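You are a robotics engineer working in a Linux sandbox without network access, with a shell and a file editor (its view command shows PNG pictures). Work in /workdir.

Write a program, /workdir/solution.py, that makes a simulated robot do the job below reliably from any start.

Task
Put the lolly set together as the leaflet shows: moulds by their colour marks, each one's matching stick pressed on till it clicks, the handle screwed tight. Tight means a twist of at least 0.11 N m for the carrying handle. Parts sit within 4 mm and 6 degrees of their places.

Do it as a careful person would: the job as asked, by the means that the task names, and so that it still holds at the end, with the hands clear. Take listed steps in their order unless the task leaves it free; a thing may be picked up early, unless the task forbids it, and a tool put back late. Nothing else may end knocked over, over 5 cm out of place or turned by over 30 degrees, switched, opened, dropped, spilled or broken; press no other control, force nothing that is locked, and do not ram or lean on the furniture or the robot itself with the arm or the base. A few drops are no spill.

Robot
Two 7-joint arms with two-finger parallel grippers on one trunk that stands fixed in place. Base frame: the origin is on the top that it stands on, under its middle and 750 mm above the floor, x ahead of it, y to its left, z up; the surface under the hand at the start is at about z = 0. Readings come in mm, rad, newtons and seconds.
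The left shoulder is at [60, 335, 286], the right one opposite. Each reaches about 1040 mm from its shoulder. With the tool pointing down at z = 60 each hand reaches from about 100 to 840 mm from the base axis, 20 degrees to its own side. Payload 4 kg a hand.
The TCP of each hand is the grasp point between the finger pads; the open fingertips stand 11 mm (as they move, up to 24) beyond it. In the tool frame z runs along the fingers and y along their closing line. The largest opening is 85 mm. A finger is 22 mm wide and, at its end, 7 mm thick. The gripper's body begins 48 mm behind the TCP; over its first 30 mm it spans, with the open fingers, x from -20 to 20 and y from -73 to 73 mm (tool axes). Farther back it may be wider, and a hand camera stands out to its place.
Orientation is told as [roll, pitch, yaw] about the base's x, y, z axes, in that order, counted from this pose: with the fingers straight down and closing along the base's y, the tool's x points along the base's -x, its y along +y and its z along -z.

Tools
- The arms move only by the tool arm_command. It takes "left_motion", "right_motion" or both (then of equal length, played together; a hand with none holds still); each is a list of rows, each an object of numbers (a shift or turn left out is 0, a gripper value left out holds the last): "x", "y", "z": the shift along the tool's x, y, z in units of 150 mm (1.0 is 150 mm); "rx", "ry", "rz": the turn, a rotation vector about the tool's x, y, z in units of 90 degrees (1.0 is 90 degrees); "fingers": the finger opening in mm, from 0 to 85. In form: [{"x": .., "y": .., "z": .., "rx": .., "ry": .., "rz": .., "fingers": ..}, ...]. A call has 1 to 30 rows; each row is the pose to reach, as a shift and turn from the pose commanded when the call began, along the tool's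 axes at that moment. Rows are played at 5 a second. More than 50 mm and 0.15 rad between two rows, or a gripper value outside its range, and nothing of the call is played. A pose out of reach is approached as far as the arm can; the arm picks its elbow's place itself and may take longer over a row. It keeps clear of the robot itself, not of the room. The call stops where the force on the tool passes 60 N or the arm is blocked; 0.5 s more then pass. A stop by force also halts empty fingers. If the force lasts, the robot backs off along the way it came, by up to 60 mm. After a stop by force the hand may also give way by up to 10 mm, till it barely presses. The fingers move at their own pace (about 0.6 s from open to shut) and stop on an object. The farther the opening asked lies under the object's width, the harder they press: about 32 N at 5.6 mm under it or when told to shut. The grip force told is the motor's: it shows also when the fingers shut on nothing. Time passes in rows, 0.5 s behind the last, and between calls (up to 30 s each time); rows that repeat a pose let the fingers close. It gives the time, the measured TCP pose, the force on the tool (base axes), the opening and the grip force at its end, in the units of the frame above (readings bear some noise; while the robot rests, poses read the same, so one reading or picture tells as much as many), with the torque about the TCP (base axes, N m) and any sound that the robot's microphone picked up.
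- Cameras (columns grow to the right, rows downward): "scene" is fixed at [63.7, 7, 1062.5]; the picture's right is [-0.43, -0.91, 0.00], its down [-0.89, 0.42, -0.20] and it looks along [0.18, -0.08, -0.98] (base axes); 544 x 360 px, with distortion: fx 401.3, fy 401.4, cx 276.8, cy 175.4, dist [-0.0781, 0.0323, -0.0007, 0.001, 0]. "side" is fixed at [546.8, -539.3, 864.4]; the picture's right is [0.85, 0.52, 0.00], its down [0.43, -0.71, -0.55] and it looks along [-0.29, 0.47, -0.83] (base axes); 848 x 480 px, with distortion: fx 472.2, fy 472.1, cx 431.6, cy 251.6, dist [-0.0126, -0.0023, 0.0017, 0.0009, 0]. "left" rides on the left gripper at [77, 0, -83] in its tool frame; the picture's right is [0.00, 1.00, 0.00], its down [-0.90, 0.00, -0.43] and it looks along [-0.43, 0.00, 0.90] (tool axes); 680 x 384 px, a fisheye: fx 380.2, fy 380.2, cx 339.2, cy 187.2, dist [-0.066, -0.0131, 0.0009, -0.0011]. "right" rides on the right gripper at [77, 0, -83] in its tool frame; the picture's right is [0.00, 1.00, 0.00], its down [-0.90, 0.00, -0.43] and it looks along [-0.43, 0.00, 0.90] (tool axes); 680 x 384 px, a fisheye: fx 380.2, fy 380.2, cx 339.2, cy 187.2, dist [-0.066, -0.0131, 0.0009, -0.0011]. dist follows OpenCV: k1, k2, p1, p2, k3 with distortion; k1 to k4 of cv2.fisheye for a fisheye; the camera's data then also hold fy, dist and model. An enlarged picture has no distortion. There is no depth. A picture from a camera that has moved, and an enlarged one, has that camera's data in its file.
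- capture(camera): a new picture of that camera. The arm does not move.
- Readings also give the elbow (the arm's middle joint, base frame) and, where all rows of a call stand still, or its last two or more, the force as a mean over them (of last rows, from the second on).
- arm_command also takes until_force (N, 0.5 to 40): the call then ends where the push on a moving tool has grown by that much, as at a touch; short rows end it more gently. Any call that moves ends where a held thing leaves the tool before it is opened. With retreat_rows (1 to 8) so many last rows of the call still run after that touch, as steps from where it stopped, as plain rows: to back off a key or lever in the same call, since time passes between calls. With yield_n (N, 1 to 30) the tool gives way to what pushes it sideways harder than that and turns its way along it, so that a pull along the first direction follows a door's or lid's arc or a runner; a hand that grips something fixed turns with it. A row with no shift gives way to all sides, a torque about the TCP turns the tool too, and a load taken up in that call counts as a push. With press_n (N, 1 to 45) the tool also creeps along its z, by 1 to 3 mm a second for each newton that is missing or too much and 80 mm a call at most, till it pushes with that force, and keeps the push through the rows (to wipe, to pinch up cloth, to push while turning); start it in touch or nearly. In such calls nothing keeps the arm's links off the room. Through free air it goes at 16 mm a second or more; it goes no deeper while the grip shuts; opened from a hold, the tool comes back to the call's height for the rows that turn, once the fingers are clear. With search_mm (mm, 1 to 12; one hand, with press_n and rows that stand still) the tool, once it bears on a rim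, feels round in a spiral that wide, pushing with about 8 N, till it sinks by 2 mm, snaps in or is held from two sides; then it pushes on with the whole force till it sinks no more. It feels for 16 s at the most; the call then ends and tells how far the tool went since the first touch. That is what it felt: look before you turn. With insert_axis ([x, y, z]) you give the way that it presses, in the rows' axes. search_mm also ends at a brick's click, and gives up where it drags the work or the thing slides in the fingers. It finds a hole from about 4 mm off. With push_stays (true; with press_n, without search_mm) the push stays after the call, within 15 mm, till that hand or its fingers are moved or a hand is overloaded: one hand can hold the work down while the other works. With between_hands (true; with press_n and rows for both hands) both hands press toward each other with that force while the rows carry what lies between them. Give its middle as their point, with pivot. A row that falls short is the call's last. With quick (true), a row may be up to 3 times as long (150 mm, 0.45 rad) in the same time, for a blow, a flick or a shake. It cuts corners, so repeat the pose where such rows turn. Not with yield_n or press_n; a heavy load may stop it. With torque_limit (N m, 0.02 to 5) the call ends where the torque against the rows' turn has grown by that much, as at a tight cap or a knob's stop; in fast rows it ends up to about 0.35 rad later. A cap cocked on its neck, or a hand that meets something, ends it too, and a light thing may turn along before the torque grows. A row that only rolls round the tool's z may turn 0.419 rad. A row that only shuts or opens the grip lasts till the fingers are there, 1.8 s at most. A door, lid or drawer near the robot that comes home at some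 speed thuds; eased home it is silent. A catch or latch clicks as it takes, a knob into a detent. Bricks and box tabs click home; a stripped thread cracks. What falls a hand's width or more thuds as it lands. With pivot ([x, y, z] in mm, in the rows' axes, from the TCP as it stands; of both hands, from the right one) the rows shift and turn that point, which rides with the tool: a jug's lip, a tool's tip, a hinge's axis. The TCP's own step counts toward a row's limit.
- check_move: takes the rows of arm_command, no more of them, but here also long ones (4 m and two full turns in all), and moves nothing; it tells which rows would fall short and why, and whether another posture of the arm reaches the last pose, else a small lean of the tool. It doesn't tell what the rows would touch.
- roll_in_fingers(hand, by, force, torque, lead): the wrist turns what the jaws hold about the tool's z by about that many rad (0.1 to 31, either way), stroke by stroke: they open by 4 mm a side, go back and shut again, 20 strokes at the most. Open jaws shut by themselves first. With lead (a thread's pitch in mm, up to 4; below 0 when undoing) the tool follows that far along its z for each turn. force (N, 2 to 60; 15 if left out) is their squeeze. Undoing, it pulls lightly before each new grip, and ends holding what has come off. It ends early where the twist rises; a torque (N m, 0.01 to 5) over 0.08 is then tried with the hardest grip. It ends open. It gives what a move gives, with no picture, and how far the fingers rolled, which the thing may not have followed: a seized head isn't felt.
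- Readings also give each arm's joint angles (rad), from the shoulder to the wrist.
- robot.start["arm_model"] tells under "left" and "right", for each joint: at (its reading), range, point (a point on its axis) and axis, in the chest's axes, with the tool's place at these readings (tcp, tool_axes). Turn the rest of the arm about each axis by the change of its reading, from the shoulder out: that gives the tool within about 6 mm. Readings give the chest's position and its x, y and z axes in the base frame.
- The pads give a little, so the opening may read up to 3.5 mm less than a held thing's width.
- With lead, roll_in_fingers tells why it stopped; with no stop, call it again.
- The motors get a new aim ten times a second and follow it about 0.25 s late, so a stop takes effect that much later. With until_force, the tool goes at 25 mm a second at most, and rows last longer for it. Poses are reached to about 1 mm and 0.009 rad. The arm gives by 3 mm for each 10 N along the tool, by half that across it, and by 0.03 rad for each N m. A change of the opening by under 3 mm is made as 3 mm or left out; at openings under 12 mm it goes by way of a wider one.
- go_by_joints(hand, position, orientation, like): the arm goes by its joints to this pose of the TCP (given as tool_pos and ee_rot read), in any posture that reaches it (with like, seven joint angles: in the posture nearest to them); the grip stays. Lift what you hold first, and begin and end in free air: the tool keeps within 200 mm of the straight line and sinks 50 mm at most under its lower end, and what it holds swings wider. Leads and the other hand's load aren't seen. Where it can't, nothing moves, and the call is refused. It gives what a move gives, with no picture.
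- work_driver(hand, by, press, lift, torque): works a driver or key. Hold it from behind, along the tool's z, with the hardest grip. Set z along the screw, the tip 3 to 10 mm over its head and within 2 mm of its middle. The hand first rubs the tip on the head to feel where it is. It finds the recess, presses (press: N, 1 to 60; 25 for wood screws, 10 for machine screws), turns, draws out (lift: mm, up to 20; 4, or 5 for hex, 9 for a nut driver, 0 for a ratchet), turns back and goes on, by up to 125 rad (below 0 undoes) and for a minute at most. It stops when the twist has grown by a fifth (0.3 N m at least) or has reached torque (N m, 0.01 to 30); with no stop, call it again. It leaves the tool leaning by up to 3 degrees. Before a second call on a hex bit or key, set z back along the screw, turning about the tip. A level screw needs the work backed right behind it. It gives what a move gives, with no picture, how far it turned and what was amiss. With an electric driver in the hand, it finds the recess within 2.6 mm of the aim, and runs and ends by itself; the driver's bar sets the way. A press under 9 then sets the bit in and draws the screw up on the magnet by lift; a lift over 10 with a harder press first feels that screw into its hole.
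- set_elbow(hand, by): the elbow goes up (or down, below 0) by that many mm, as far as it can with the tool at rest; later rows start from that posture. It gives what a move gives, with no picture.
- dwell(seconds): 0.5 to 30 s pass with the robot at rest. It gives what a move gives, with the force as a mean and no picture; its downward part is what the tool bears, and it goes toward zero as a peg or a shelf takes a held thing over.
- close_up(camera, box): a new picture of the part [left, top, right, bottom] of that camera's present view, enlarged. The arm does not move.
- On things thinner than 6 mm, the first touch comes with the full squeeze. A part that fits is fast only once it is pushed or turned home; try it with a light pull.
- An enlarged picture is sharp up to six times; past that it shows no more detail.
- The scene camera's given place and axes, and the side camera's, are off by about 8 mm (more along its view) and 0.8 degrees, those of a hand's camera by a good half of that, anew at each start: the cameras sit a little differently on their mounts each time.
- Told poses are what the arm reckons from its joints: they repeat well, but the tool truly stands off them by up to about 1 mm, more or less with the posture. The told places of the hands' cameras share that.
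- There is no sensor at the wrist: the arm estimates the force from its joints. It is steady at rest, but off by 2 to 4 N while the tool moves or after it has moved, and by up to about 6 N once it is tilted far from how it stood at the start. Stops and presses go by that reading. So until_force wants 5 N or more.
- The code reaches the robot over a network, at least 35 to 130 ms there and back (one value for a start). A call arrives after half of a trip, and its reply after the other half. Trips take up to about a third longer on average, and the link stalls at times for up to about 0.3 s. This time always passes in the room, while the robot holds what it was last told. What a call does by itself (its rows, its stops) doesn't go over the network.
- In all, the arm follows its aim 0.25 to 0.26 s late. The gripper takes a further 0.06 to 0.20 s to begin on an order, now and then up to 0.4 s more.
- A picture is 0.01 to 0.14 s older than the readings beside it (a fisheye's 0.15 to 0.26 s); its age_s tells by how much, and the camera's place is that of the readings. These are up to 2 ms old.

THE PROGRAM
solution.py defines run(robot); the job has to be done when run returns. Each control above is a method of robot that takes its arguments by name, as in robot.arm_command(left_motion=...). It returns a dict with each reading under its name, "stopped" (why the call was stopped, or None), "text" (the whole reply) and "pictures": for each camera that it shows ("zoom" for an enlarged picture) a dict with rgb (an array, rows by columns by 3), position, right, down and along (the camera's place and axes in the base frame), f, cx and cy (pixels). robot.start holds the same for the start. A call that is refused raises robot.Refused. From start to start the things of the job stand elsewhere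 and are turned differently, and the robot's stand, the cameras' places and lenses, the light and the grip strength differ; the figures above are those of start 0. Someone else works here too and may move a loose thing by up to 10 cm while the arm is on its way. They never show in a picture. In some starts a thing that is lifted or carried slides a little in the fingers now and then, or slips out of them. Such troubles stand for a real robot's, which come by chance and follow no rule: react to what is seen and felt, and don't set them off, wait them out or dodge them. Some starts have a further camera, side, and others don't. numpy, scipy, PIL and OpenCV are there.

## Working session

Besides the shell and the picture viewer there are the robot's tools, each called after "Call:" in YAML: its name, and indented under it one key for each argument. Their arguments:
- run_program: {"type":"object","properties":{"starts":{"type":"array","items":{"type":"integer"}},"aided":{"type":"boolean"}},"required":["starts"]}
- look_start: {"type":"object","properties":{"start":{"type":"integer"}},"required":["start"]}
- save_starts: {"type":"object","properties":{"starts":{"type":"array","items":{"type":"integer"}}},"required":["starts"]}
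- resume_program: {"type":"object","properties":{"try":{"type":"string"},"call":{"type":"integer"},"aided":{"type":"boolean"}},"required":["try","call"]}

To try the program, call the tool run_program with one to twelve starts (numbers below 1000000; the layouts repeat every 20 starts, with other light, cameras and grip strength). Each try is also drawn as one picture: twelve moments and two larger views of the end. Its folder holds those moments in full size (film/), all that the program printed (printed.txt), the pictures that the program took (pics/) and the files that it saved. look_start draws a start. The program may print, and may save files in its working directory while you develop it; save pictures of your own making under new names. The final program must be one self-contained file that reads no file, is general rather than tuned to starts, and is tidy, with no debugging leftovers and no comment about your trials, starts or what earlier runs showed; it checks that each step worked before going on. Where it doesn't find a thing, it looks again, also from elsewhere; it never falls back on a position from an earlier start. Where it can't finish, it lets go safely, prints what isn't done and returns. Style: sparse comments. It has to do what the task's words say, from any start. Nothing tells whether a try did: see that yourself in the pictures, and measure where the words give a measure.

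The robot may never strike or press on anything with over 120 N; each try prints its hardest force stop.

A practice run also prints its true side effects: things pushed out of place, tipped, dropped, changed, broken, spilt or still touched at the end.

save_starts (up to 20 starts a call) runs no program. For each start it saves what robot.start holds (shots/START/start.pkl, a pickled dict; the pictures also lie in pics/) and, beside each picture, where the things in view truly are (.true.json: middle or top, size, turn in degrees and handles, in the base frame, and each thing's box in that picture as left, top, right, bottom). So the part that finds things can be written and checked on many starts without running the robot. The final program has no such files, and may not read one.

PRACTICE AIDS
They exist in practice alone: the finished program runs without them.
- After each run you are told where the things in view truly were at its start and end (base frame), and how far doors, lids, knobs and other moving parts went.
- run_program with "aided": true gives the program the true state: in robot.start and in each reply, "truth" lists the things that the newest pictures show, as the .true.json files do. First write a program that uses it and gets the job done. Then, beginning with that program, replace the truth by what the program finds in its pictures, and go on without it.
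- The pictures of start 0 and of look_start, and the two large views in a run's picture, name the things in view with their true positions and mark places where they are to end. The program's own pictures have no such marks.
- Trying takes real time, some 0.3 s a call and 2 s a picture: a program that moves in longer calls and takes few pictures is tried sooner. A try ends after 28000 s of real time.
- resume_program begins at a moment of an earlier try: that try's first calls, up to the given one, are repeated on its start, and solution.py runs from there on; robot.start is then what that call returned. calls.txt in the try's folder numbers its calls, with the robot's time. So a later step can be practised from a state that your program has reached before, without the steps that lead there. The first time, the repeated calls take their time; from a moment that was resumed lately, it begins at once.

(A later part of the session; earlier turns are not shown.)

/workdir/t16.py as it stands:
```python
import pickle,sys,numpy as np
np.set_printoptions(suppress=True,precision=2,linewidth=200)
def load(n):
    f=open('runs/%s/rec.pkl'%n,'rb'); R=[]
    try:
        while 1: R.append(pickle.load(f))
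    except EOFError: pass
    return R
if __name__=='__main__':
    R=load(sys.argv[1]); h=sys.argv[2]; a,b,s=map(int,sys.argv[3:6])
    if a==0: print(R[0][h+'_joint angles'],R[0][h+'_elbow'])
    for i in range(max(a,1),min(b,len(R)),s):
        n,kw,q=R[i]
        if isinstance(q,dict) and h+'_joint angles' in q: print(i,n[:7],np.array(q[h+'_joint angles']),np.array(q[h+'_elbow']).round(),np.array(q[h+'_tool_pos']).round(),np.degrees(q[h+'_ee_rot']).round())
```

```bash
cd /workdir; ls; ls runs | tail -20; wc -l src/*.py; cat mk.sh; cat lg
```

```text
__pycache__
ba.py
ba2.py
bak
base.py
cal0.pkl
cstat.py
dev.py
dev_tail.py
e1.py
e2.py
e3.py
e4.py
e5.py
ed.py
exp1.py
exp2.py
exp_head.py
geo.py
lg
mk.sh
mont.py
pics
pk2png.py
pv.py
runs
shots
solution.py
src
start0
t1.py
t10.py
t11.py
t12.py
t13.py
t14.py
t15.py
t16.py
t17.py
t18.py
t19.py
t2.py
t20.py
t21.py
t3.py
t4.py
t5.py
t6.py
t7.py
t8.py
t9.py
tr.py
truths.py
x_chaos.py
x_drag.py
x_hoff.py
x_off.py
x_tq.py
x_unw.py
019_start17
019_start19
020_start20
020_start21
020_start22
020_start23
020_start24
020_start25
020_start26
020_start27
020_start28
020_start29
021_start20
022_start20
023_start31
023_start33
023_start34
023_start35
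023_start36
023_start38
  100 src/a_geom.py
   70 src/b_shapes.py
  171 src/c_vision.py
   52 src/d_stand.py
  257 src/e_find.py
  180 src/f_arms.py
  287 src/g_plan.py
  633 src/h_job.py
 1750 total
#!/bin/sh
cd /workdir; cat src/*.py > solution.py; [ "$1" = final ] || cat dev_tail.py $@ >> solution.py; python -m py_compile solution.py && wc -l solution.py
#!/bin/sh
# lg run from-pattern nlines
grep -m1 -A"$3" -- "$2" /workdir/runs/$1/log.txt | grep -v ' pic ' | sed -e 's/stopped in row//; s/ (\(left\|right\) hand)//; s/  */ /g; s/\.0\b//g' | cut -c1-190
```

```bash
cd /workdir; cat src/h_job.py
```

```text
# ---------------------------------------------------------------- the job

SEAT_HEIGHT = {'mould': 8.0, 'stick': 93.0, 'handle': 59.5}
PITCH, TWISTS = 2.0, (0.17, 0.19)  # tight is 0.11 N m; the second turn confirms the first
PATIENCE = 15
TROUBLE = Setback, ValueError, QhullError, cv2.error  # the last three: pictures that make no sense


def camera_at(place, heading, pitch):
    attitude = pointing(heading, pitch)
    return shift(*(place - apply(attitude, CAMERA[:3, 3]))) @ attitude


def raised(T, height):
    return shift(z=max(0, height - T[2, 3])) @ T


class Job:
    def __init__(self, robot):
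        self.arms = Arms(robot)
        self.parts = [Part(kind, colour) for kind in ('mould', 'stick') for colour in COLOURS] + [Part('handle')]
        self.stand = self.colours = None
        self.clutter, self.racks, self.boards = np.zeros((0, 3)), [], []

    # ---- what is where

    def pieces(self, but=None):
        return [piece for part in self.parts if part is not but for piece in part.pieces()]

    def furniture(self):
        return [] if self.stand is None else self.racks + [apply(self.stand, piece) for piece in STAND]

    def twin(self, part):
        """The mould for a stick, and the stick for a mould."""
        return next(other for other in self.parts if other is not part and other.colour == part.colour)

    def same_colour(self, part):
        """The other things that have this part's colour."""
        if not part.colour:
            return []
        return [apply(self.stand, MARKS[self.colours.index(part.colour)])] + self.twin(part).pieces()

    def held_by(self, hand):
        return next((part for part in self.parts if part.hand == hand), None)

    def held_at(self, part):
        return self.arms.tool(part.hand) @ part.held

    def relief(self, but=None):
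        return Relief(self.clutter, self.boards + self.furniture() + self.pieces(but))

    def seats(self, part):
        if part.kind == 'handle':
            return [self.stand @ shift(z=SEAT_HEIGHT['handle']) @ turn('z', yaw) for yaw in range(0, 360, 30)]
        row, column = PLACES[self.colours.index(part.colour)]
        return [self.stand @ shift(32 * row, 68 * column, SEAT_HEIGHT[part.kind]) @ turn('z', yaw) for yaw in (90, -90)]

    def easiest_seat(self, part):
        return placing(part.hand, inverse(part.held), part.width, self.seats(part), self.relief())

    def seat_near(self, part, T):
        return max(self.seats(part), key=lambda seat: seat[:3, 0] @ T[:3, 0])

    def height(self, part, T):
        """How far a part at T stands above its seat; endless if it is somewhere else."""
        x, y, z = T[:3, 3] - self.seats(part)[0][:3, 3]
        return z if np.hypot(x, y) < 12 and tilt(T) < 20 else np.inf

    def seated(self, part, T):
        if T is None:
            return False
        seat = self.seat_near(part, T)
        off = inverse(seat) @ part.facing(T, seat[:3, 0])
        return apart(T, seat, np.vstack(part.top).mean(0)) < 3 and np.degrees(norm(rotvec(off))) < 4.5

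    # ---- getting about

    def way(self, hand, goal, fingers=None, then=()):
        """Stops on a way to above goal, no higher than is needed to pass over things; None if the arm cannot go it."""
        here, relief, part = self.arms.tool(hand), self.relief(), self.held_by(hand)
        gap, load = max(self.arms.gap(hand), fingers or 0), part.load() if part else None
        for detour in ([], [shift(x=380 - T[0, 3]) @ T for T in (here, goal)]):
            height = max(relief.headroom(T, gap, load) for T in self.arms.path(hand, detour + [goal], step=20))
            stops = [raised(T, height) for T in [here] + detour + [goal]]
            if self.arms.reaches(hand, self.arms.path(hand, stops + [goal, *then])):
                return stops
        return None

    def unwind(self, hand):
        """Takes the arm out to its own side and into its plain posture; its joints drift toward their ends as it works."""
        stops = self.way(hand, ASIDE[hand]) or [raised(self.arms.tool(hand), ASIDE[hand][2, 3])]
        self.arms.play({hand: self.arms.path(hand, stops, step=30)})
        if self.arms.tool(hand)[2, 3] > OVERHEAD and not self.arms.aside(hand):
            self.arms.swing_aside(hand)

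    def go(self, hand, goal, fingers=None, then=()):
        """Takes the hand to goal, from where it has to reach the poses in then."""
        loaded = self.held_by(hand) is not None
        stops = None if self.arms.wound_up(hand) and not loaded else self.way(hand, goal, fingers, then)
        if stops is None and not self.arms.aside(hand):
            self.unwind(hand)
            stops = self.way(hand, goal, fingers, then)
        if stops is None:
            raise OutOfReach(f'the {hand} arm cannot get there')
        self.arms.travel({hand: self.arms.path(hand, stops, step=30 if loaded else 45)}, fingers)
        if stops[-1][2, 3] > goal[2, 3] + 1 and self.arms.feel(hand, goal, 10, slowly=0):
            raise Setback('the hand met something on its way down')

    def park(self, hand, clear_of):
        rest = shift(y=SIDE[hand] * np.clip(SIDE[hand] * clear_of[1, 3] - 60, 0, 330)) @ REST[hand]
        if SIDE[hand] * (rest[1, 3] - self.arms.tool(hand)[1, 3]) > 25 or self.arms.tool(hand)[2, 3] < 280:
            self.go(hand, rest)

    def reach(self, hand, goal, fingers=None, then=()):
        self.park(OTHER[hand], goal)
        self.go(hand, goal, fingers, then)

    def first_of(self, go, hand, goals):
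        for goal in goals[:12]:
            try:
                return go(hand, goal, None if self.held_by(hand) else 85)
            except OutOfReach:
                continue
        raise OutOfReach(f'the {hand} arm finds no place to look from')

    # ---- looking round

    def sweep(self, number):
        """Pictures of the whole table from both hands; each number has viewpoints of its own."""
        *offset, lean = ((0, 0, 0, 0), (20, 45, 20, -16), (-15, -50, 50, 8))[number % 3]
        stops = [(380 - 50 * (-1) ** k, 220 - 110 * k, 530, 12 + lean) for k in range(5)]
        stops += [(410, 130 * k, 510, 40) for k in (-1.5, -0.5, 0.5, 1.5)]
        for hand in sorted(HANDS, key=lambda hand: SIDE[hand] * self.arms.tool(hand)[1, 3]):
            self.unwind(hand)
        views = []
        for x, y, z, pitch in stops:
            goals = {hand: camera_at(np.array([x, y + 280 * SIDE[hand], z]) + offset, 0, pitch) for hand in HANDS}
            self.arms.travel({hand: self.arms.path(hand, [goal]) for hand, goal in goals.items()}, 85)
            views += [self.arms.look(hand) for hand in HANDS]
        return views

    def circle(self, hand, target, spread, size):
        """Pictures of one place from three sides."""
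        views, outward = [], np.degrees(np.arctan2(target[1] - 331 * SIDE[hand], max(target[0] - 60, 60)))
        for heading, pitch, far in ((-spread, 0, 330), (0, 20, 370), (spread, 0, 330)):
            poses = [aimed(pointing(outward + heading + more, pitch + lean), target, far + farther)
                     for more, lean, farther in product((0, 25, -25), (0, 12, -12, 24, -30), (0, 60, 120))]
            self.first_of(self.reach, hand, sorted(poses, key=lambda T: strain(hand, T) + max(0, 285 - T[2, 3]) / 10))
            views.append(self.arms.look(hand, target + ring(size, size, 0)))
        return views

    def set_up(self):
        for number in range(3):
            try:
                views = self.sweep(number)
                stand, colours = max(map(spot_stand, views), key=lambda found: len(found[1]))
                if len(set(colours.values())) < len(COLOURS):
                    raise Setback('the colour marks were not all seen')
                self.colours = [colours[k] for k in range(len(MARKS))]
                self.stand, corners = stand, apply(stand, np.vstack(MARKS))
                for hand in HANDS:
                    close = self.circle(hand, apply(stand, (0, 0, DECK)), 110, 110)
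                    far = [view for view in views if view.mount is close[0].mount and view.shows(corners).all()]
                    self.stand = calibrate(close + far, stand, self.colours)
                return self.take_stock(views)
            except TROUBLE as setback:
                print(setback)
        raise Setback('the stand was not found')

    def search(self, part, views):
        if part.kind == 'handle':
            part.rest_at(find_handle(views, self.furniture(), self.pieces(part)))
        else:
            part.rest_at(find_coloured(part.kind, part.colour, views, self.same_colour(part)))

    def take_stock(self, views):
        for part in self.parts[::-1]:
            if not part.done:
                self.search(part, [view for view in views if view.place[0, 2] < 0])
        self.racks = self.racks or [apply(part.pose, RACK) for part in self.parts if part.kind == 'stick' and part.stands()]
        self.clutter, self.boards = find_clutter(views, self.furniture() + self.pieces()), find_boards(views)

    def track_stand(self, views):
        """Follows the stand by its marks; False if they are not to be seen."""
        carried = [apply(self.held_at(part), piece) for part in self.parts if part.hand for piece in solid(part.shape)]
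        spotted = [spot_stand(view)[0] for view in views]
        for guess in [self.stand] + [T for T in spotted if T is not None]:
            moved = guess @ inverse(self.stand)
            hiding = carried + [apply(moved, piece) if part.done else piece for part in self.parts for piece in part.pieces()]
            clear = [view.without(hiding) for view in views]
            T = fit(MARKS, self.colours, guess, clear, reach=8, trust=FLAT)[0]
            T, share = fit(MARKS, self.colours, T, clear, reach=2, trust=FLAT)
            if share > 0.6 and sum(view.shows(apply(T, np.vstack(MARKS))).sum() for view in clear) >= 4:
                for part in self.parts:
                    if part.done:
                        part.pose = T @ inverse(self.stand) @ part.pose
                self.stand = T
                return True
        return False

    def refind_stand(self, hand):
        middle = apply(self.stand, (0, 0, DECK))
        for heading, pitch in ((0, 22), (-90, 22), (-160, 15)):
            poses = [aimed(pointing(heading * SIDE[hand], pitch - less), middle, 450) for less in (0, 12, 24)]
            self.first_of(self.reach, hand, poses)
            if self.track_stand([self.arms.look(hand)]):
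                return
        raise Setback('the stand is not to be seen')

    def find_in_seat(self, part, views, anyhow=False):
        """The part's pose if the pictures show it in its seat; with anyhow, also if it stands high or askew there."""
        seat, top = self.seats(part)[0], np.vstack(part.top)
        guesses = [seat]
        if anyhow:
            guesses += [shift(z=rise) @ seat for rise in range(5, 36, 5)]
            guesses += [nudged(seat, np.r_[0, 0, 2, lean * seat[:3, axis]], np.r_[seat[:2, 3], DECK])
                        for axis in (0, 1) for lean in (-0.22, -0.11, 0.11, 0.22)]
        views = [view.without(self.same_colour(part)) for view in nearest_views(views, apply(seat, top.mean(0)))]
        if anyhow and len(views) < 2:
            return None
        trust = (1.5, 1.5, 0.5, 0.5, 0.5, 2) if len(views) == 1 else (3, 3, 4, 2, 2, 3)
        best = 0.5, None
        for guess in guesses:
            T, share = fit(part.top, 'dark' if part.kind == 'mould' else part.looks, guess, views, 3, trust)
            if part.kind != 'stick':
                share *= rim_colour(part.colour, T, views) if part.colour else plainness(T, views)
            if apart(T, guess, top) < 3 + len(views) and share > best[0]:
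                best = share + 0.02, T
        return best[1]

    def refit(self, part, views):
        """A loose part's pose as these views show it; None if it is not where it was."""
        shape = STICK_TOP if part.kind == 'stick' and part.stands() else part.shape
        trust = (15, 15, 3, 0.01, 0.01, 20) if part.stands() else (15, 15, 2, 5, 5, 20)
        hidden = self.same_colour(part)
        if part.kind == 'mould' and self.height(part, part.pose) < 30:
            hidden.append(apply(part.pose, grown(MOULD[0] * (1, 1, 0.5), 4)))
        views = unhidden([view.without(hidden) for view in views], self.pieces(part), part.last_seen)
        T = fit(shape, part.looks, part.pose, views, reach=4 if part.kind == 'handle' else 7, trust=trust)[0]
        T, share = fit(shape, part.looks, T, views, reach=2, trust=trust)
        share = share * plainness(T, views) if part.kind == 'handle' else share - stray(shape, part.colour, T, views)
        return T if share > 0.45 else None

    def locate(self, part, views):
        part.rest_at(self.find_in_seat(part, views, anyhow=True))
        if part.pose is None:
            self.search(part, views)

    def upset(self, views, but):
        """Whether one of the loose parts in these views is no longer where it was."""
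        loose = [part for part in self.parts if part is not but and part.pose is not None and not part.done]
        return any(len(nearest_views(views, part.last_seen)) > 1 and self.refit(part, views) is None for part in loose)

    def refind(self, part):
        """Looks for the part where it was last, and over the whole table if it is not there or more has changed."""
        part.rest_at(None)
        if part.last_seen is not None:
            views = self.circle(nearer_hand(part.last_seen), np.r_[part.last_seen[:2], 40], 70, 170)
            self.track_stand(views)
            self.locate(part, views)
            if part.pose is not None and not self.upset(views, part):
                return
        found, part.last_seen, part.sweeps = part.pose, None, part.sweeps + 1
        views = self.sweep(part.sweeps)
        self.track_stand(nearest_views(views, self.stand[:3, 3]))
        self.take_stock(views)
        if found is not None:
            part.rest_at(found)
        elif part.pose is None:
            self.locate(part, views)
        if part.pose is None:
            raise Setback(f'the {part.name} was not found')

    def inspect(self):
        """Looks the stand over; what has come out of its place has to be put in again."""
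        loose = [piece for part in self.parts if not part.done for piece in part.pieces()]

        def covered(part):
            middle = apply(part.pose, np.vstack(part.top).mean(0))
            return part.kind == 'mould' and self.twin(part).fastened or loose and distance(loose, middle) < 25

        placed = [part for part in self.parts if part.done and not covered(part)]
        if not placed:
            return
        hand = nearer_hand(self.stand[:3, 3])
        views = self.circle(hand, apply(self.stand, (0, 0, MOULD_TOP)), 90, 125)
        if not self.track_stand(views):
            self.refind_stand(hand)
        for part in placed:
            if not self.seated(part, self.find_in_seat(part, views)):
                part.done, part.last_seen = False, part.pose[:3, 3]
< truncated lines 292-321 >
... part.pose @ plan.grip.pose
            then = [goal] if plan.slide is None else [goal, shift(*plan.slide) @ goal]
            try:
                self.reach(plan.hand, shift(*(60 * way_out(goal))) @ goal, plan.opening, then)
            except OutOfReach:
                part.failed.append((plan.hand, goal, 50))
                continue
            if self.look_at(plan.hand, part) < 9:
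                return plan
        raise Setback(f'there is no way to get at the {part.name}')

    def drag(self, part, plan):
        hand, goal = plan.hand, part.pose @ plan.grip.pose
        part.failed.append((hand, goal, 4))
        self.arms.feel(hand, shift(z=25) @ goal, 8, slowly=0)
        if self.arms.feel(hand, shift(z=-12) @ goal, 6, slowly=24):
            self.arms.press(hand, 6, plan.slide)
            part.last_seen = part.last_seen + plan.slide
        self.arms.move(hand, shift(z=60) @ self.arms.tool(hand), step=15)
        self.refind(part)

    def take(self, hand, part, T, width):
        """Shuts the fingers on the part at pose T."""
        self.arms.grip(hand, 0)
        if not max(3, width - 6) < self.arms.gap(hand) < width + 5:
            raise Setback(f'the fingers did not get hold of the {part.name}')
        part.hold(hand, inverse(self.arms.tool(hand)) @ T, self.arms.gap(hand))

    def pick(self, part):
        for _ in range(5):
            plan = self.approach(part)
            if plan.slide is None:
                break
            self.drag(part, plan)
        else:
            raise Setback(f'the {part.name} does not come out into the open')
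        hand, goal = plan.hand, part.pose @ plan.grip.pose
        part.failed.append((hand, goal, 3))
        out = way_out(goal)
        self.arms.move(hand, shift(*(42 * out)) @ goal)
        if self.arms.feel(hand, goal, 7):
            if norm(self.arms.tool(hand)[:3, 3] - goal[:3, 3]) > 6:
                raise Setback(f'the hand met something on its way to the {part.name}')
            self.arms.move(hand, shift(*(2 * out)) @ self.arms.tool(hand))
        self.take(hand, part, part.pose, plan.grip.width)
        part.failed.pop()
        if not self.entered(part):
            T = self.held_at(part)
            lift = 45 * T[:3, 2] if part.kind == 'stick' and tilt(T) < 45 else 25 * out
            self.arms.move(hand, shift(*lift) @ goal, shift(*lift[:2], 75) @ goal, step=12)

    # ---- holding

    def check_hold(self, part):
        if self.arms.gap(part.hand) < max(2.5, part.width / 3):
            raise Setback(f'the {part.name} slipped out of the fingers')

    def fit_in_hand(self, part, T, views, reach, trust):
        axes = self.arms.tool(part.hand)[:3, :3]
        return fit(part.shape, part.looks, T, views, reach, trust, axes, apply(inverse(part.held), PAD))

    def view_in_hand(self, hand, part, margin):
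        return self.arms.look(hand, grown(apply(self.held_at(part), part.points), margin)).without(self.same_colour(part))

    def look_in_hand(self, part):
        """Whether the hand's own camera shows the part sitting in the fingers as reckoned."""
        self.check_hold(part)
        tool = self.arms.tool(part.hand)
        T, share = self.fit_in_hand(part, tool @ part.held, [self.view_in_hand(part.hand, part, 0)], 3, (1, 1, 1, 1, 1, 1))
        if share < 0.78 or apart(T, tool @ part.held, part.points) > (2 if part.kind == 'stick' else 3):
            return False
        part.held = inverse(tool) @ T
        return True

    def into_the_open(self, part):
        relief = self.relief()
        goal = shift(*relief.clearing(part.hand, self.arms.tool(part.hand)[:3, 3])) @ pointing(0)
        self.reach(part.hand, raised(goal, relief.headroom(goal, part.width, part.load()) + 10))

    def show(self, part):
        """Holds the part up to the other hand's camera to measure how it sits in the fingers."""
        hand, other = part.hand, OTHER[part.hand]
        self.into_the_open(part)
        tool, middle = self.arms.tool(hand), apply(self.held_at(part), part.skin).mean(0)
        poses = [aimed(pointing((90 + more) * SIDE[other], pitch), middle, 320)
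                 for more in (0, -20, 20, -40) for pitch in (-45, -30)]
        self.first_of(self.go, other, sorted(poses, key=lambda T: strain(other, T) > 0.9))
        self.check_hold(part)
        side = self.view_in_hand(other, part, 15).without([apply(tool, grown(piece, 2)) for piece in fingers(part.width) + WRIST])
        own, found = self.view_in_hand(hand, part, 8), []
        for (x, z), pitch in product(((0, 0), (0, 9), (0, -9), (9, 0), (-9, 0)), (0, 12, -12, 26, -26, 45, -45)):
            T = tool @ nudged(part.held, np.r_[x, 0, z, 0, np.radians(pitch), 0], PAD)
            found.append(self.fit_in_hand(part, T, [side], 7, (15, 0.1, 15, 0.1, 20, 0.1)))
            if found[-1][1] > 0.85:
                break
        T, share = self.fit_in_hand(part, max(found, key=lambda f: f[1])[0], [side, own], 3, (3, 1.5, 3, 2, 3, 2))
        if share > 0.5:
            part.held = inverse(tool) @ T
        self.park(other, tool)

    def hand_over(self, part):
        giver, taker = part.hand, OTHER[part.hand]
        offer, grip = choose_handover(giver, part, self.seats(part), self.relief(), self.arms.tool(giver)[:3, 3])
        goal = offer @ part.held @ grip.pose
        part.failed.append((taker, goal, 3))
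        self.go(giver, offer)
        self.go(taker, goal @ shift(z=-130), grip.width + 20, [goal])
        self.arms.move(taker, goal @ shift(z=-45), step=25)
        self.check_hold(part)
        T = self.held_at(part)
        view = self.view_in_hand(taker, part, 0).without([apply(self.arms.tool(giver), piece) for piece in fingers(part.width)])
        for reach in (5, 2):
            T, share = fit(part.shape, part.looks, T, [view], reach, (2, 2, 2, 2, 2, 2))
        goal = (T if share > 0.5 else self.held_at(part)) @ grip.pose
        self.arms.move(taker, goal @ shift(z=-35))
        if self.arms.feel(taker, goal, 7) and norm(self.arms.tool(taker)[:3, 3] - goal[:3, 3]) > 5:
            raise Setback(f'the other hand met something on its way to the {part.name}')
        self.take(taker, part, goal @ inverse(grip.pose), grip.width)
        self.withdraw(giver)

    def withdraw(self, hand):
        """Opens this hand and takes it away from the other one."""
        self.arms.grip(hand, min(85, max(self.arms.gap(hand), 20) + 14))
        back = self.arms.tool(hand) @ shift(z=-70)
        self.arms.move(hand, back, shift(0, 90 * SIDE[hand], 40) @ back, step=20)
        self.park(hand, self.arms.tool(OTHER[hand]))

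    def let_go(self, part):
        hand, tool = part.hand, self.arms.tool(part.hand)
        self.arms.grip(hand, part.width + (9 if part.kind == 'mould' else 16))
        part.rest_at(tool @ part.held)
        self.arms.move(hand, shift(z=60) @ tool, step=15)

    def set_down(self, part):
        self.into_the_open(part)
        lowest = apply(self.held_at(part), part.points)[:, 2].min()
        self.arms.feel(part.hand, shift(z=-lowest) @ self.arms.tool(part.hand), 6, slowly=20)
        self.let_go(part)
        part.rest_at(None)

    # ---- putting in

    def entered(self, part):
        """Whether the stick or handle in the hand already stands in its place and only has to be fastened."""
        T = self.held_at(part)
        if part.kind == 'stick':
            x, y, z = apply(inverse(self.seats(part)[0]) @ T, (0, 0, -50))
            return abs(x) < 19 and abs(y) < 10.5 and z < -10 and tilt(T) < 45
        return part.kind == 'handle' and self.height(part, T) < 8

    def line_up(self, part, height):
        """Brings the part over its seat with its lower end at that height, and looks; returns the seat."""
        hand, shown = part.hand, False
        for _ in range(5):
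            seat = self.easiest_seat(part)[1]
            over = shift(z=height - apply(seat, part.points)[:, 2].min())
            goal = over @ seat @ inverse(part.held)
            self.reach(hand, goal)
            if not self.look_in_hand(part) and not shown:
                self.show(part)
                shown = True
                continue
            if not self.track_stand([self.arms.look(hand)]):
                self.refind_stand(hand)
                continue
            seat = self.seat_near(part, seat)
            if apart(over @ seat, self.held_at(part), part.points) < 12:
                self.arms.move(hand, over @ seat @ inverse(part.held))
                return seat
        raise Setback(f'the {part.name} could not be lined up with its place')

    def lower(self, part, seat, height, force):
        """Lowers the part to that height above its seat, or till it touches; returns the height that it got to."""
        self.arms.feel(part.hand, shift(z=height) @ seat @ inverse(part.held), force)
        self.check_hold(part)
        return self.height(part, self.held_at(part))

    def put_mould(self, part):
        if self.lower(part, self.line_up(part, MOULD_TOP + 13), -4, 8) > 4:
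            raise Setback(f'the {part.name} did not go down into its place')

    def put_stick(self, part):
        if self.entered(part):
            T = self.held_at(part)
            seat = self.seat_near(part, T)
            self.arms.move(part.hand, raised(seat, T[2, 3] + 4 + tilt(T) / 2) @ inverse(part.held), step=3)
        else:
            seat = self.line_up(part, MOULD_TOP + 18)
            if self.lower(part, seat, 45, 8) > 54:
                raise Setback(f'the {part.name} missed its mould')
        self.arms.sounds()
        feel_round = {'search_mm': 5} if self.lower(part, seat, -8, 16) > 2 else {}
        part.fastened = 'snap' in self.arms.sounds()
        for force in (32, 44) if part.presses else (20, 32):
            if not part.fastened:
                self.arms.press(part.hand, force, **feel_round)
                part.fastened = 'snap' in self.arms.sounds() or force > 40  # it may have clicked unheard before
        part.presses += 1

    def find_hole(self, part):
        """Sets the handle into its hole, where it stands deeper than on the boss beside it."""
        seat = self.line_up(part, 152)
        beside = shift(*(9 * self.stand[:3, 1])) @ seat
        rim = self.lower(part, beside, 0, 6) if self.lower(part, beside, 22, 8) < 25 else np.inf
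        if abs(SEAT_HEIGHT['handle'] + rim - BOSS) > 4:
            raise Setback('the handle missed the boss')
        self.arms.move(part.hand, *(shift(z=rim + 5) @ T @ inverse(part.held) for T in (beside, seat)), step=3)
        if rim - self.lower(part, seat, rim - 9, 6) < 2:
            self.arms.press(part.hand, 8, search_mm=6)
        if not 2 <= rim - self.height(part, self.held_at(part)) < 7:
            raise Setback('the handle missed its hole')

    def screw(self, part, torque):
        for _ in range(4):
            stopped = self.arms.call('roll_in_fingers', hand=part.hand, by=31, lead=PITCH, torque=torque)['stopped']
            if stopped:
                return 'torque asked for' in stopped
        return False

    def put_handle(self, part):
        if not self.entered(part):
            self.find_hole(part)
        part.fastened = all(self.screw(part, torque) for torque in TWISTS)

    def install(self, part):
        if part.hand:
            self.show(part)
        elif part.fastened and self.seated(part, part.pose):
            return
        else:
            self.pick(part)
        for passed in range(4):
            if self.entered(part) or part.fit_to_place() and self.easiest_seat(part)[0] < 9:
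                break
            if not passed:
                self.show(part)
            self.hand_over(part)
            self.show(part)
        else:
            raise Setback(f'the {part.name} is not held so that it can be put in')
        hand = part.hand
        {'mould': self.put_mould, 'stick': self.put_stick, 'handle': self.put_handle}[part.kind](part)
        self.let_go(part)
        if not part.fastened:
            raise Setback(f'the {part.name} is not fast yet')
        views = [self.arms.look(hand)]
        self.track_stand(views)
        if self.find_in_seat(part, views) is None:
            raise Setback(f'the {part.name} is not seen in its place')

    def back_off(self, part):
        """After a setback: frees the hands and forgets what is no longer sure."""
        if part.hand and self.arms.gap(part.hand) < max(2.5, part.width / 3):
            part.lose(self.arms.tool(part.hand)[:3, 3])
        elif part.hand and part.kind == 'stick' and self.entered(part):
            self.let_go(part)
        if not part.hand and not part.done:
            part.rest_at(None)
        for hand in sorted(HANDS, key=lambda hand: hand == part.hand):
            if hand != part.hand:
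                if norm((self.arms.tool('left') - self.arms.tool('right'))[:3, 3]) < 140:
                    self.withdraw(hand)
                elif self.arms.readings[f'{hand}_grip_force'] > 3:
                    self.arms.grip(hand, self.arms.gap(hand) + 8)
            if self.arms.tool(hand)[2, 3] < OVERHEAD - 30:
                self.arms.play({hand: self.arms.path(hand, [raised(self.arms.tool(hand), OVERHEAD - 20)], step=15)})

    def recover(self, part):
        part.setbacks += 1
        for _ in range(2):
            try:
                self.back_off(part)
                if part.hand and (part.setbacks % 3 == 0 or part.setbacks >= PATIENCE):
                    self.set_down(part)
                return
            except TROUBLE as setback:
                print(setback)
        if part.hand and part.setbacks >= PATIENCE:
            self.let_go(part)

    def next_part(self):
        """The leaflet's next part; one that keeps failing lets the others of its kind go first."""
        waiting = [part for part in self.parts if not part.done and part.setbacks < PATIENCE
                   and (part.kind != 'stick' or self.twin(part).done)]
        return min(waiting, key=lambda part: (not part.hand, KINDS.index(part.kind), part.setbacks // 6), default=None)

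    def work(self):
        self.set_up()
        while part := self.next_part():
            try:
                lost = part.pose is None and not part.hand
                if lost:
                    self.refind(part)
                else:
                    self.install(part)
                    part.pose, part.done = self.seats(part)[0], True
                if lost or all(other.done for other in self.parts if other.kind == part.kind):
                    self.inspect()
            except TROUBLE as setback:
                print(setback)
                self.recover(part)
        for hand in HANDS:
            self.reach(hand, REST[hand], 85)


def run(robot):
    job = Job(robot)
    try:
        job.work()
    except TROUBLE as setback:
        print(setback)
    left = [part.name for part in job.parts if not part.done]
    print('Not done: ' + ', '.join(left) if left else 'The lolly set is put together.')
```

```bash
cd /workdir; sed -n 285,325p src/h_job.py; cat runs/023_start36/printed.txt | head -40; cat x_chaos.py
```

```text
        hand = nearer_hand(self.stand[:3, 3])
        views = self.circle(hand, apply(self.stand, (0, 0, MOULD_TOP)), 90, 125)
        if not self.track_stand(views):
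            self.refind_stand(hand)
        for part in placed:
            if not self.seated(part, self.find_in_seat(part, views)):
                part.done, part.last_seen = False, part.pose[:3, 3]
                part.setbacks += 1
                self.refind(part)
                part.done = self.seated(part, part.pose)

    # ---- picking up

    def look_at(self, hand, part):
        """Corrects a loose part's pose from close by; returns how far off it was."""
        shape = STICK_TOP if part.kind == 'stick' and part.stands() else part.shape
        T = self.refit(part, [self.arms.look(hand, apply(part.pose, np.vstack(shape)))])
        if T is not None:
            off = apart(T, part.pose, part.points)
            part.rest_at(T)
            return off
        if part.unseen_at is not None and norm(part.unseen_at - part.last_seen) < 6:
            return 0.0  # found in the same place again, so it is only hidden from here
        part.unseen_at = part.last_seen
        raise Setback(f'the {part.name} is no longer where it was')

    def approach(self, part):
        """Brings a hand over the part, to grip it or else to slide it out of a tight spot; returns the plan."""
        for _ in range(12):
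            seats, relief = self.seats(part), self.relief(part)
            plan = choose_grip(part, part.pose, seats, relief)
            if plan.cost > 13 and apply(part.pose, part.points)[:, 2].min() < BOARD + 8:
                drag = choose_drag(part, seats, relief)
                plan = drag if drag.cost + 2 < plan.cost or plan.cost > 22 and drag.hand else plan
            if plan.cost > 33 and plan.slide is None:
                break
            goal = part.pose @ plan.grip.pose
            then = [goal] if plan.slide is None else [goal, shift(*plan.slide) @ goal]
            try:
                self.reach(plan.hand, shift(*(60 * way_out(goal))) @ goal, plan.opening, then)
            except OutOfReach:
test drop of red mould
test drop of purple mould
test drop of orange stick
the stand is not to be seen
the stand is not to be seen
the yellow stick is no longer where it was
there is no way to get at the yellow stick
the yellow stick was not found
there is no way to get at the yellow stick
there is no way to get at the yellow stick
test drop of red stick
test drop of blue stick
the yellow stick was not found
there is no way to get at the yellow stick
there is no way to get at the yellow stick
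the yellow stick was not found
there is no way to get at the yellow stick
there is no way to get at the yellow stick
there is no way to get at the yellow stick
the fingers did not get hold of the yellow stick
there is no way to get at the yellow stick
test drop of handle
Not done: yellow stick
_P={'mould':.35,'stick':.6,'handle':.8}; _MAXD=1
_pl=Arms.play; _st={'key':None,'left':1e9,'n':{}}
_ji=Job.__init__
def _ji2(j,r):
    _ji(j,r); _J[0]=j; _st['rng']=np.random.default_rng(int(r.start['pictures']['left']['rgb'].sum()))
Job.__init__=_ji2
def _pl2(a,paths,fingers=None,**o):
    j=_J[0]; p=next((p for p in j.parts if p.hand in paths),None)
    if p is None or 'press_n' in o or fingers is not None: return _pl(a,paths,fingers,**o)
    if _st['key']!=(p.name,_st['n'].get(p.name,0)):
        _st['key']=(p.name,_st['n'].get(p.name,0)); g=_st['rng']
        _st['left']=g.uniform(20,900 if p.kind=='handle' else 520) if g.random()<_P[p.kind] and _st['key'][1]<_MAXD else 1e9
    h=p.hand; P=paths[h]; d=np.cumsum(norm(np.diff([a.tool(h)[:3,3]]+[T[:3,3] for T in P],axis=0)))
    if d[-1]<_st['left']: _st['left']-=d[-1]; return _pl(a,paths,fingers,**o)
    k=int(np.searchsorted(d,_st['left']))
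    if k>12:
        r=_pl(a,{h:P[:k-6]},None,**o); P=P[k-6:]; k=6
        if r: return r
    rows=a.rows(h,(P+P[-1:]*3)[:k+3])
    for r in rows[k:]: r['fingers']=a.gap(h)+16
    _st['n'][p.name]=_st['key'][1]+1
    a.call('arm_command',**{h+'_motion':rows},**o); log('DROP',p.name,a.tool(h)[:3,3]); _pl(a,{h:[a.tool(h)]*2},0)
    raise Setback('test drop of '+p.name)
Arms.play=_pl2
```

```bash
cd /workdir; cat dev_tail.py; cat tr.py; python tr.py 023_start36 'yellow mould' | head -40
```

```text
# ======== dev only
import pickle,time,traceback,builtins,os,sys
_log=open('log.txt','w',buffering=1)
def log(*a): _log.write(' '.join(map(str,a))+'\n')
def print(*a): log('PRINT',*a); builtins.print(*a)
np.set_printoptions(suppress=True,precision=1,linewidth=200)
def desc(T):
    return 'None' if T is None else '%s yaw %.1f tilt %.1f'%(T[:3,3].round(1),np.degrees(np.arctan2(T[1,0],T[0,0])),tilt(T))
_skip=('tool_pos','ee_rot','contact_force','ft_torque','finger_gap','grip_force','joint angles','elbow','chest','time:','joints allow','mean force','stopped')
class Rec:
    def __init__(s,r): s._r=r; s.start=r.start; s.Refused=r.Refused; s.n=0; s.last=r.start; s.f=open('rec.pkl','wb'); pickle.dump(r.start,s.f); s.truth=None
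    def __getattr__(s,name):
        def f(**kw):
            s.n+=1
            try: r=getattr(s._r,name)(**kw)
            except s.Refused as e:
                log('#%d'%s.n,name,'REFUSED',e); pickle.dump((name,kw,str(e)),s.f); s.f.flush(); raise
            q=dict(r); q['pictures']={c:{k:v for k,v in p.items() if k!='rgb'} for c,p in r['pictures'].items()}
            pickle.dump((name,kw,q),s.f); s.f.flush()
            if name=='close_up':
                log('#%d'%s.n,'pic',kw['camera'][0]); s.truth=r.get('truth')
            elif name=='check_move':
                if 'would fall short' in r['text'] or s.n<32: log('#%d'%s.n,'CHECK',r['text'][:170])
            else:
                s.last=r
                hs=[h for h in HANDS if h+'_motion' in kw or kw.get('hand')==h] or HANDS
                log('#%d'%s.n,'t%.0f'%r['time'],' '.join('%s=%s'%(k[:5],len(v) if k.endswith('motion') else v) for k,v in kw.items()),*['%s F%s g%s/%.0f'%(r[h+'_tool_pos'],np.round(r[h+'_contact_force']).astype(int).tolist(),r[h+'_finger_gap'],r[h+'_grip_force']) for h in hs],'STOP '+str(r['stopped']).split('; the commanded')[0].replace('the force on the tool changed by as much as was asked','touch') if r['stopped'] else '','|'.join(l for l in r['text'].split('\n') if not any(k in l for k in _skip)))
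            return r
        return f
_R=[None]; _J=[None]; _F=[0]
def _true(name):
    for t in _R[0].truth or []:
        if all(w in t['name'] for w in name.split()): return 'TRUE %s yaw %s tilt %s'%(t['centre'],t['yaw'],t['tilt'])
    return ''
def _where(j,p):
    T=j.arms.tool(p.hand)@p.held if p.hand else p.pose
    return 'None' if T is None else desc(T@shift(z={'mould':42.5,'stick':-7,'handle':62.5}[p.kind]))
_fit=fit
def fit(*a,**k):
    r=_fit(*a,**k); _F[0]=r[1]; return r
_sf=open('state.pkl','wb')
def _wrap(name):
    f=getattr(Job,name)
    def g(j,*a,**k):
        p=next((x for x in a if isinstance(x,Part)),None); t=time.process_time(); before=p.held if p is not None and p.hand else None
        if name=='install': log('==',p.name)
        pickle.dump((_R[0].n,name,p and p.name,j.arms.mounts,j.stand,j.colours,j.racks+j.boards,j.clutter if name=='pick' else None,[{k:v for k,v in vars(q).items() if k not in('grips','shape','points')} for q in j.parts]),_sf); _sf.flush()
        r='EXC'
        try:
            r=f(j,*a,**k); return r
        finally:
            if name not in('install','pick'):
                d=''
                if name in('look_in_hand','show') and p.hand: D=shift(z=-12)@p.held@inverse(before)@shift(z=12); d='d%s r%s'%(D[:3,3],np.degrees(rotvec(D)))
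                log('  ',name,p.name if p and name=='search' else '',(round(float(r),1) if isinstance(r,float) else r) if isinstance(r,(bool,float,str,np.bool_)) else desc(r) if name=='find_in_seat' else '','q%.2f'%_F[0],_where(j,p) if p else desc(j.stand),d,_true(p.name if p else 'stand') if name!='search' else '','cpu%.0f'%(time.process_time()-t) if time.process_time()-t>2 else '')
    setattr(Job,name,g)
for _n in('install','inspect','pick','search','take_stock','track_stand','look_at','look_in_hand','show','find_in_seat','drag','set_down'): _wrap(_n)
_cg=choose_grip
def choose_grip(part,T,*a):
    r=_cg(part,T,*a)
    if T is part.pose: log('   grip',*(['%.1f %s w%.0f+%.0f lean%.0f z%.0f final%d'%(r[0],r[1],r[2].width,r[3]-r[2].width,angle((T@r[2].pose)[:3,2],DOWN),apply(r[2].pose,(0,0,15))[2],r[2].final)] if r[1] else ['none']))
    return r
_cd=choose_drag
def choose_drag(part,*a):
    t=time.process_time(); r=_cd(part,*a); log('   dragplan %.1f'%r.cost,r.hand,r.slide,desc(part.pose@r.grip.pose) if r.hand else '','cpu%.0f'%(time.process_time()-t)); return r
_run=run
def run(robot):
    _R[0]=Rec(robot)
    try: _run(_R[0])
    except Exception: log(traceback.format_exc()); raise
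    finally: log('cpu',time.process_time())
_print=print
def print(*a):
    if a and isinstance(a[0],Exception) and not isinstance(a[0],Setback): log(traceback.format_exc()); _print('EXCEPTION')
    _print(*a)
from t16 import *
def track(run,name):
    R=load(run); last=None; seen=0
    for i in range(1,len(R)):
        q=R[i][2]
        if isinstance(q,dict):
            for t in q.get('truth') or []:
                if all(w in t['name'] for w in name.split()):
                    v=(tuple(t['centre']),t['yaw'],t['tilt'])
                    if last is None or np.abs(np.r_[v[0],v[1:]]-np.r_[last[0],last[1:]]).max()>1.5: print(name,'%d->%d'%(seen,i),v); last=v
                    seen=i
for n in sys.argv[2:]: track(sys.argv[1],n)
yellow mould 0->1 ((396.0, 331.0, 53.0), -22.0, 0)
yellow mould 67->68 ((396.0, 331.0, 127.0), -21.0, 1)
yellow mould 71->72 ((322.0, -125.0, 148.0), -81.0, 1)
yellow mould 74->75 ((323.0, -125.0, 150.0), -81.0, 0)
yellow mould 75->76 ((323.0, -126.0, 51.0), -81.0, 0)
yellow mould 317->318 ((323.0, -127.0, 51.0), -81.0, 3)
yellow mould 349->350 ((328.0, -125.0, 127.0), -78.0, 4)
yellow mould 351->352 ((377.0, -47.0, 191.0), -15.0, 54)
yellow mould 352->353 ((304.0, 10.0, 219.0), 99.0, 70)
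yellow mould 353->354 ((304.0, 9.0, 203.0), 100.0, 69)
yellow mould 356->357 ((473.0, -11.0, 162.0), 0.0, 39)
yellow mould 364->365 ((304.0, 9.0, 202.0), 98.0, 67)
yellow mould 368->369 ((343.0, -64.0, 386.0), 1.0, 61)
yellow mould 371->372 ((282.0, -2.0, 386.0), 90.0, 61)
yellow mould 374->375 ((187.0, -29.0, 375.0), 161.0, 54)
yellow mould 379->380 ((335.0, 84.0, 257.0), 71.0, 40)
yellow mould 380->381 ((454.0, 89.0, 164.0), 1.0, 39)
yellow mould 388->389 ((302.0, 10.0, 203.0), 97.0, 67)
yellow mould 391->392 ((473.0, -11.0, 165.0), 1.0, 39)
yellow mould 399->400 ((302.0, 9.0, 202.0), 98.0, 68)
yellow mould 403->404 ((343.0, -63.0, 385.0), 2.0, 61)
yellow mould 406->407 ((282.0, -2.0, 386.0), 91.0, 60)
yellow mould 409->410 ((186.0, -29.0, 376.0), 161.0, 53)
yellow mould 414->415 ((335.0, 85.0, 257.0), 71.0, 39)
yellow mould 415->416 ((453.0, 89.0, 164.0), 1.0, 38)
yellow mould 416->417 ((453.0, 89.0, 45.0), 1.0, 38)
yellow mould 417->418 ((436.0, 103.0, 13.0), 95.0, 86)
yellow mould 693->694 ((437.0, 103.0, 19.0), 95.0, 94)
yellow mould 694->695 ((437.0, 105.0, 17.0), 99.0, 92)
yellow mould 695->696 ((439.0, 103.0, 13.0), 96.0, 86)
```

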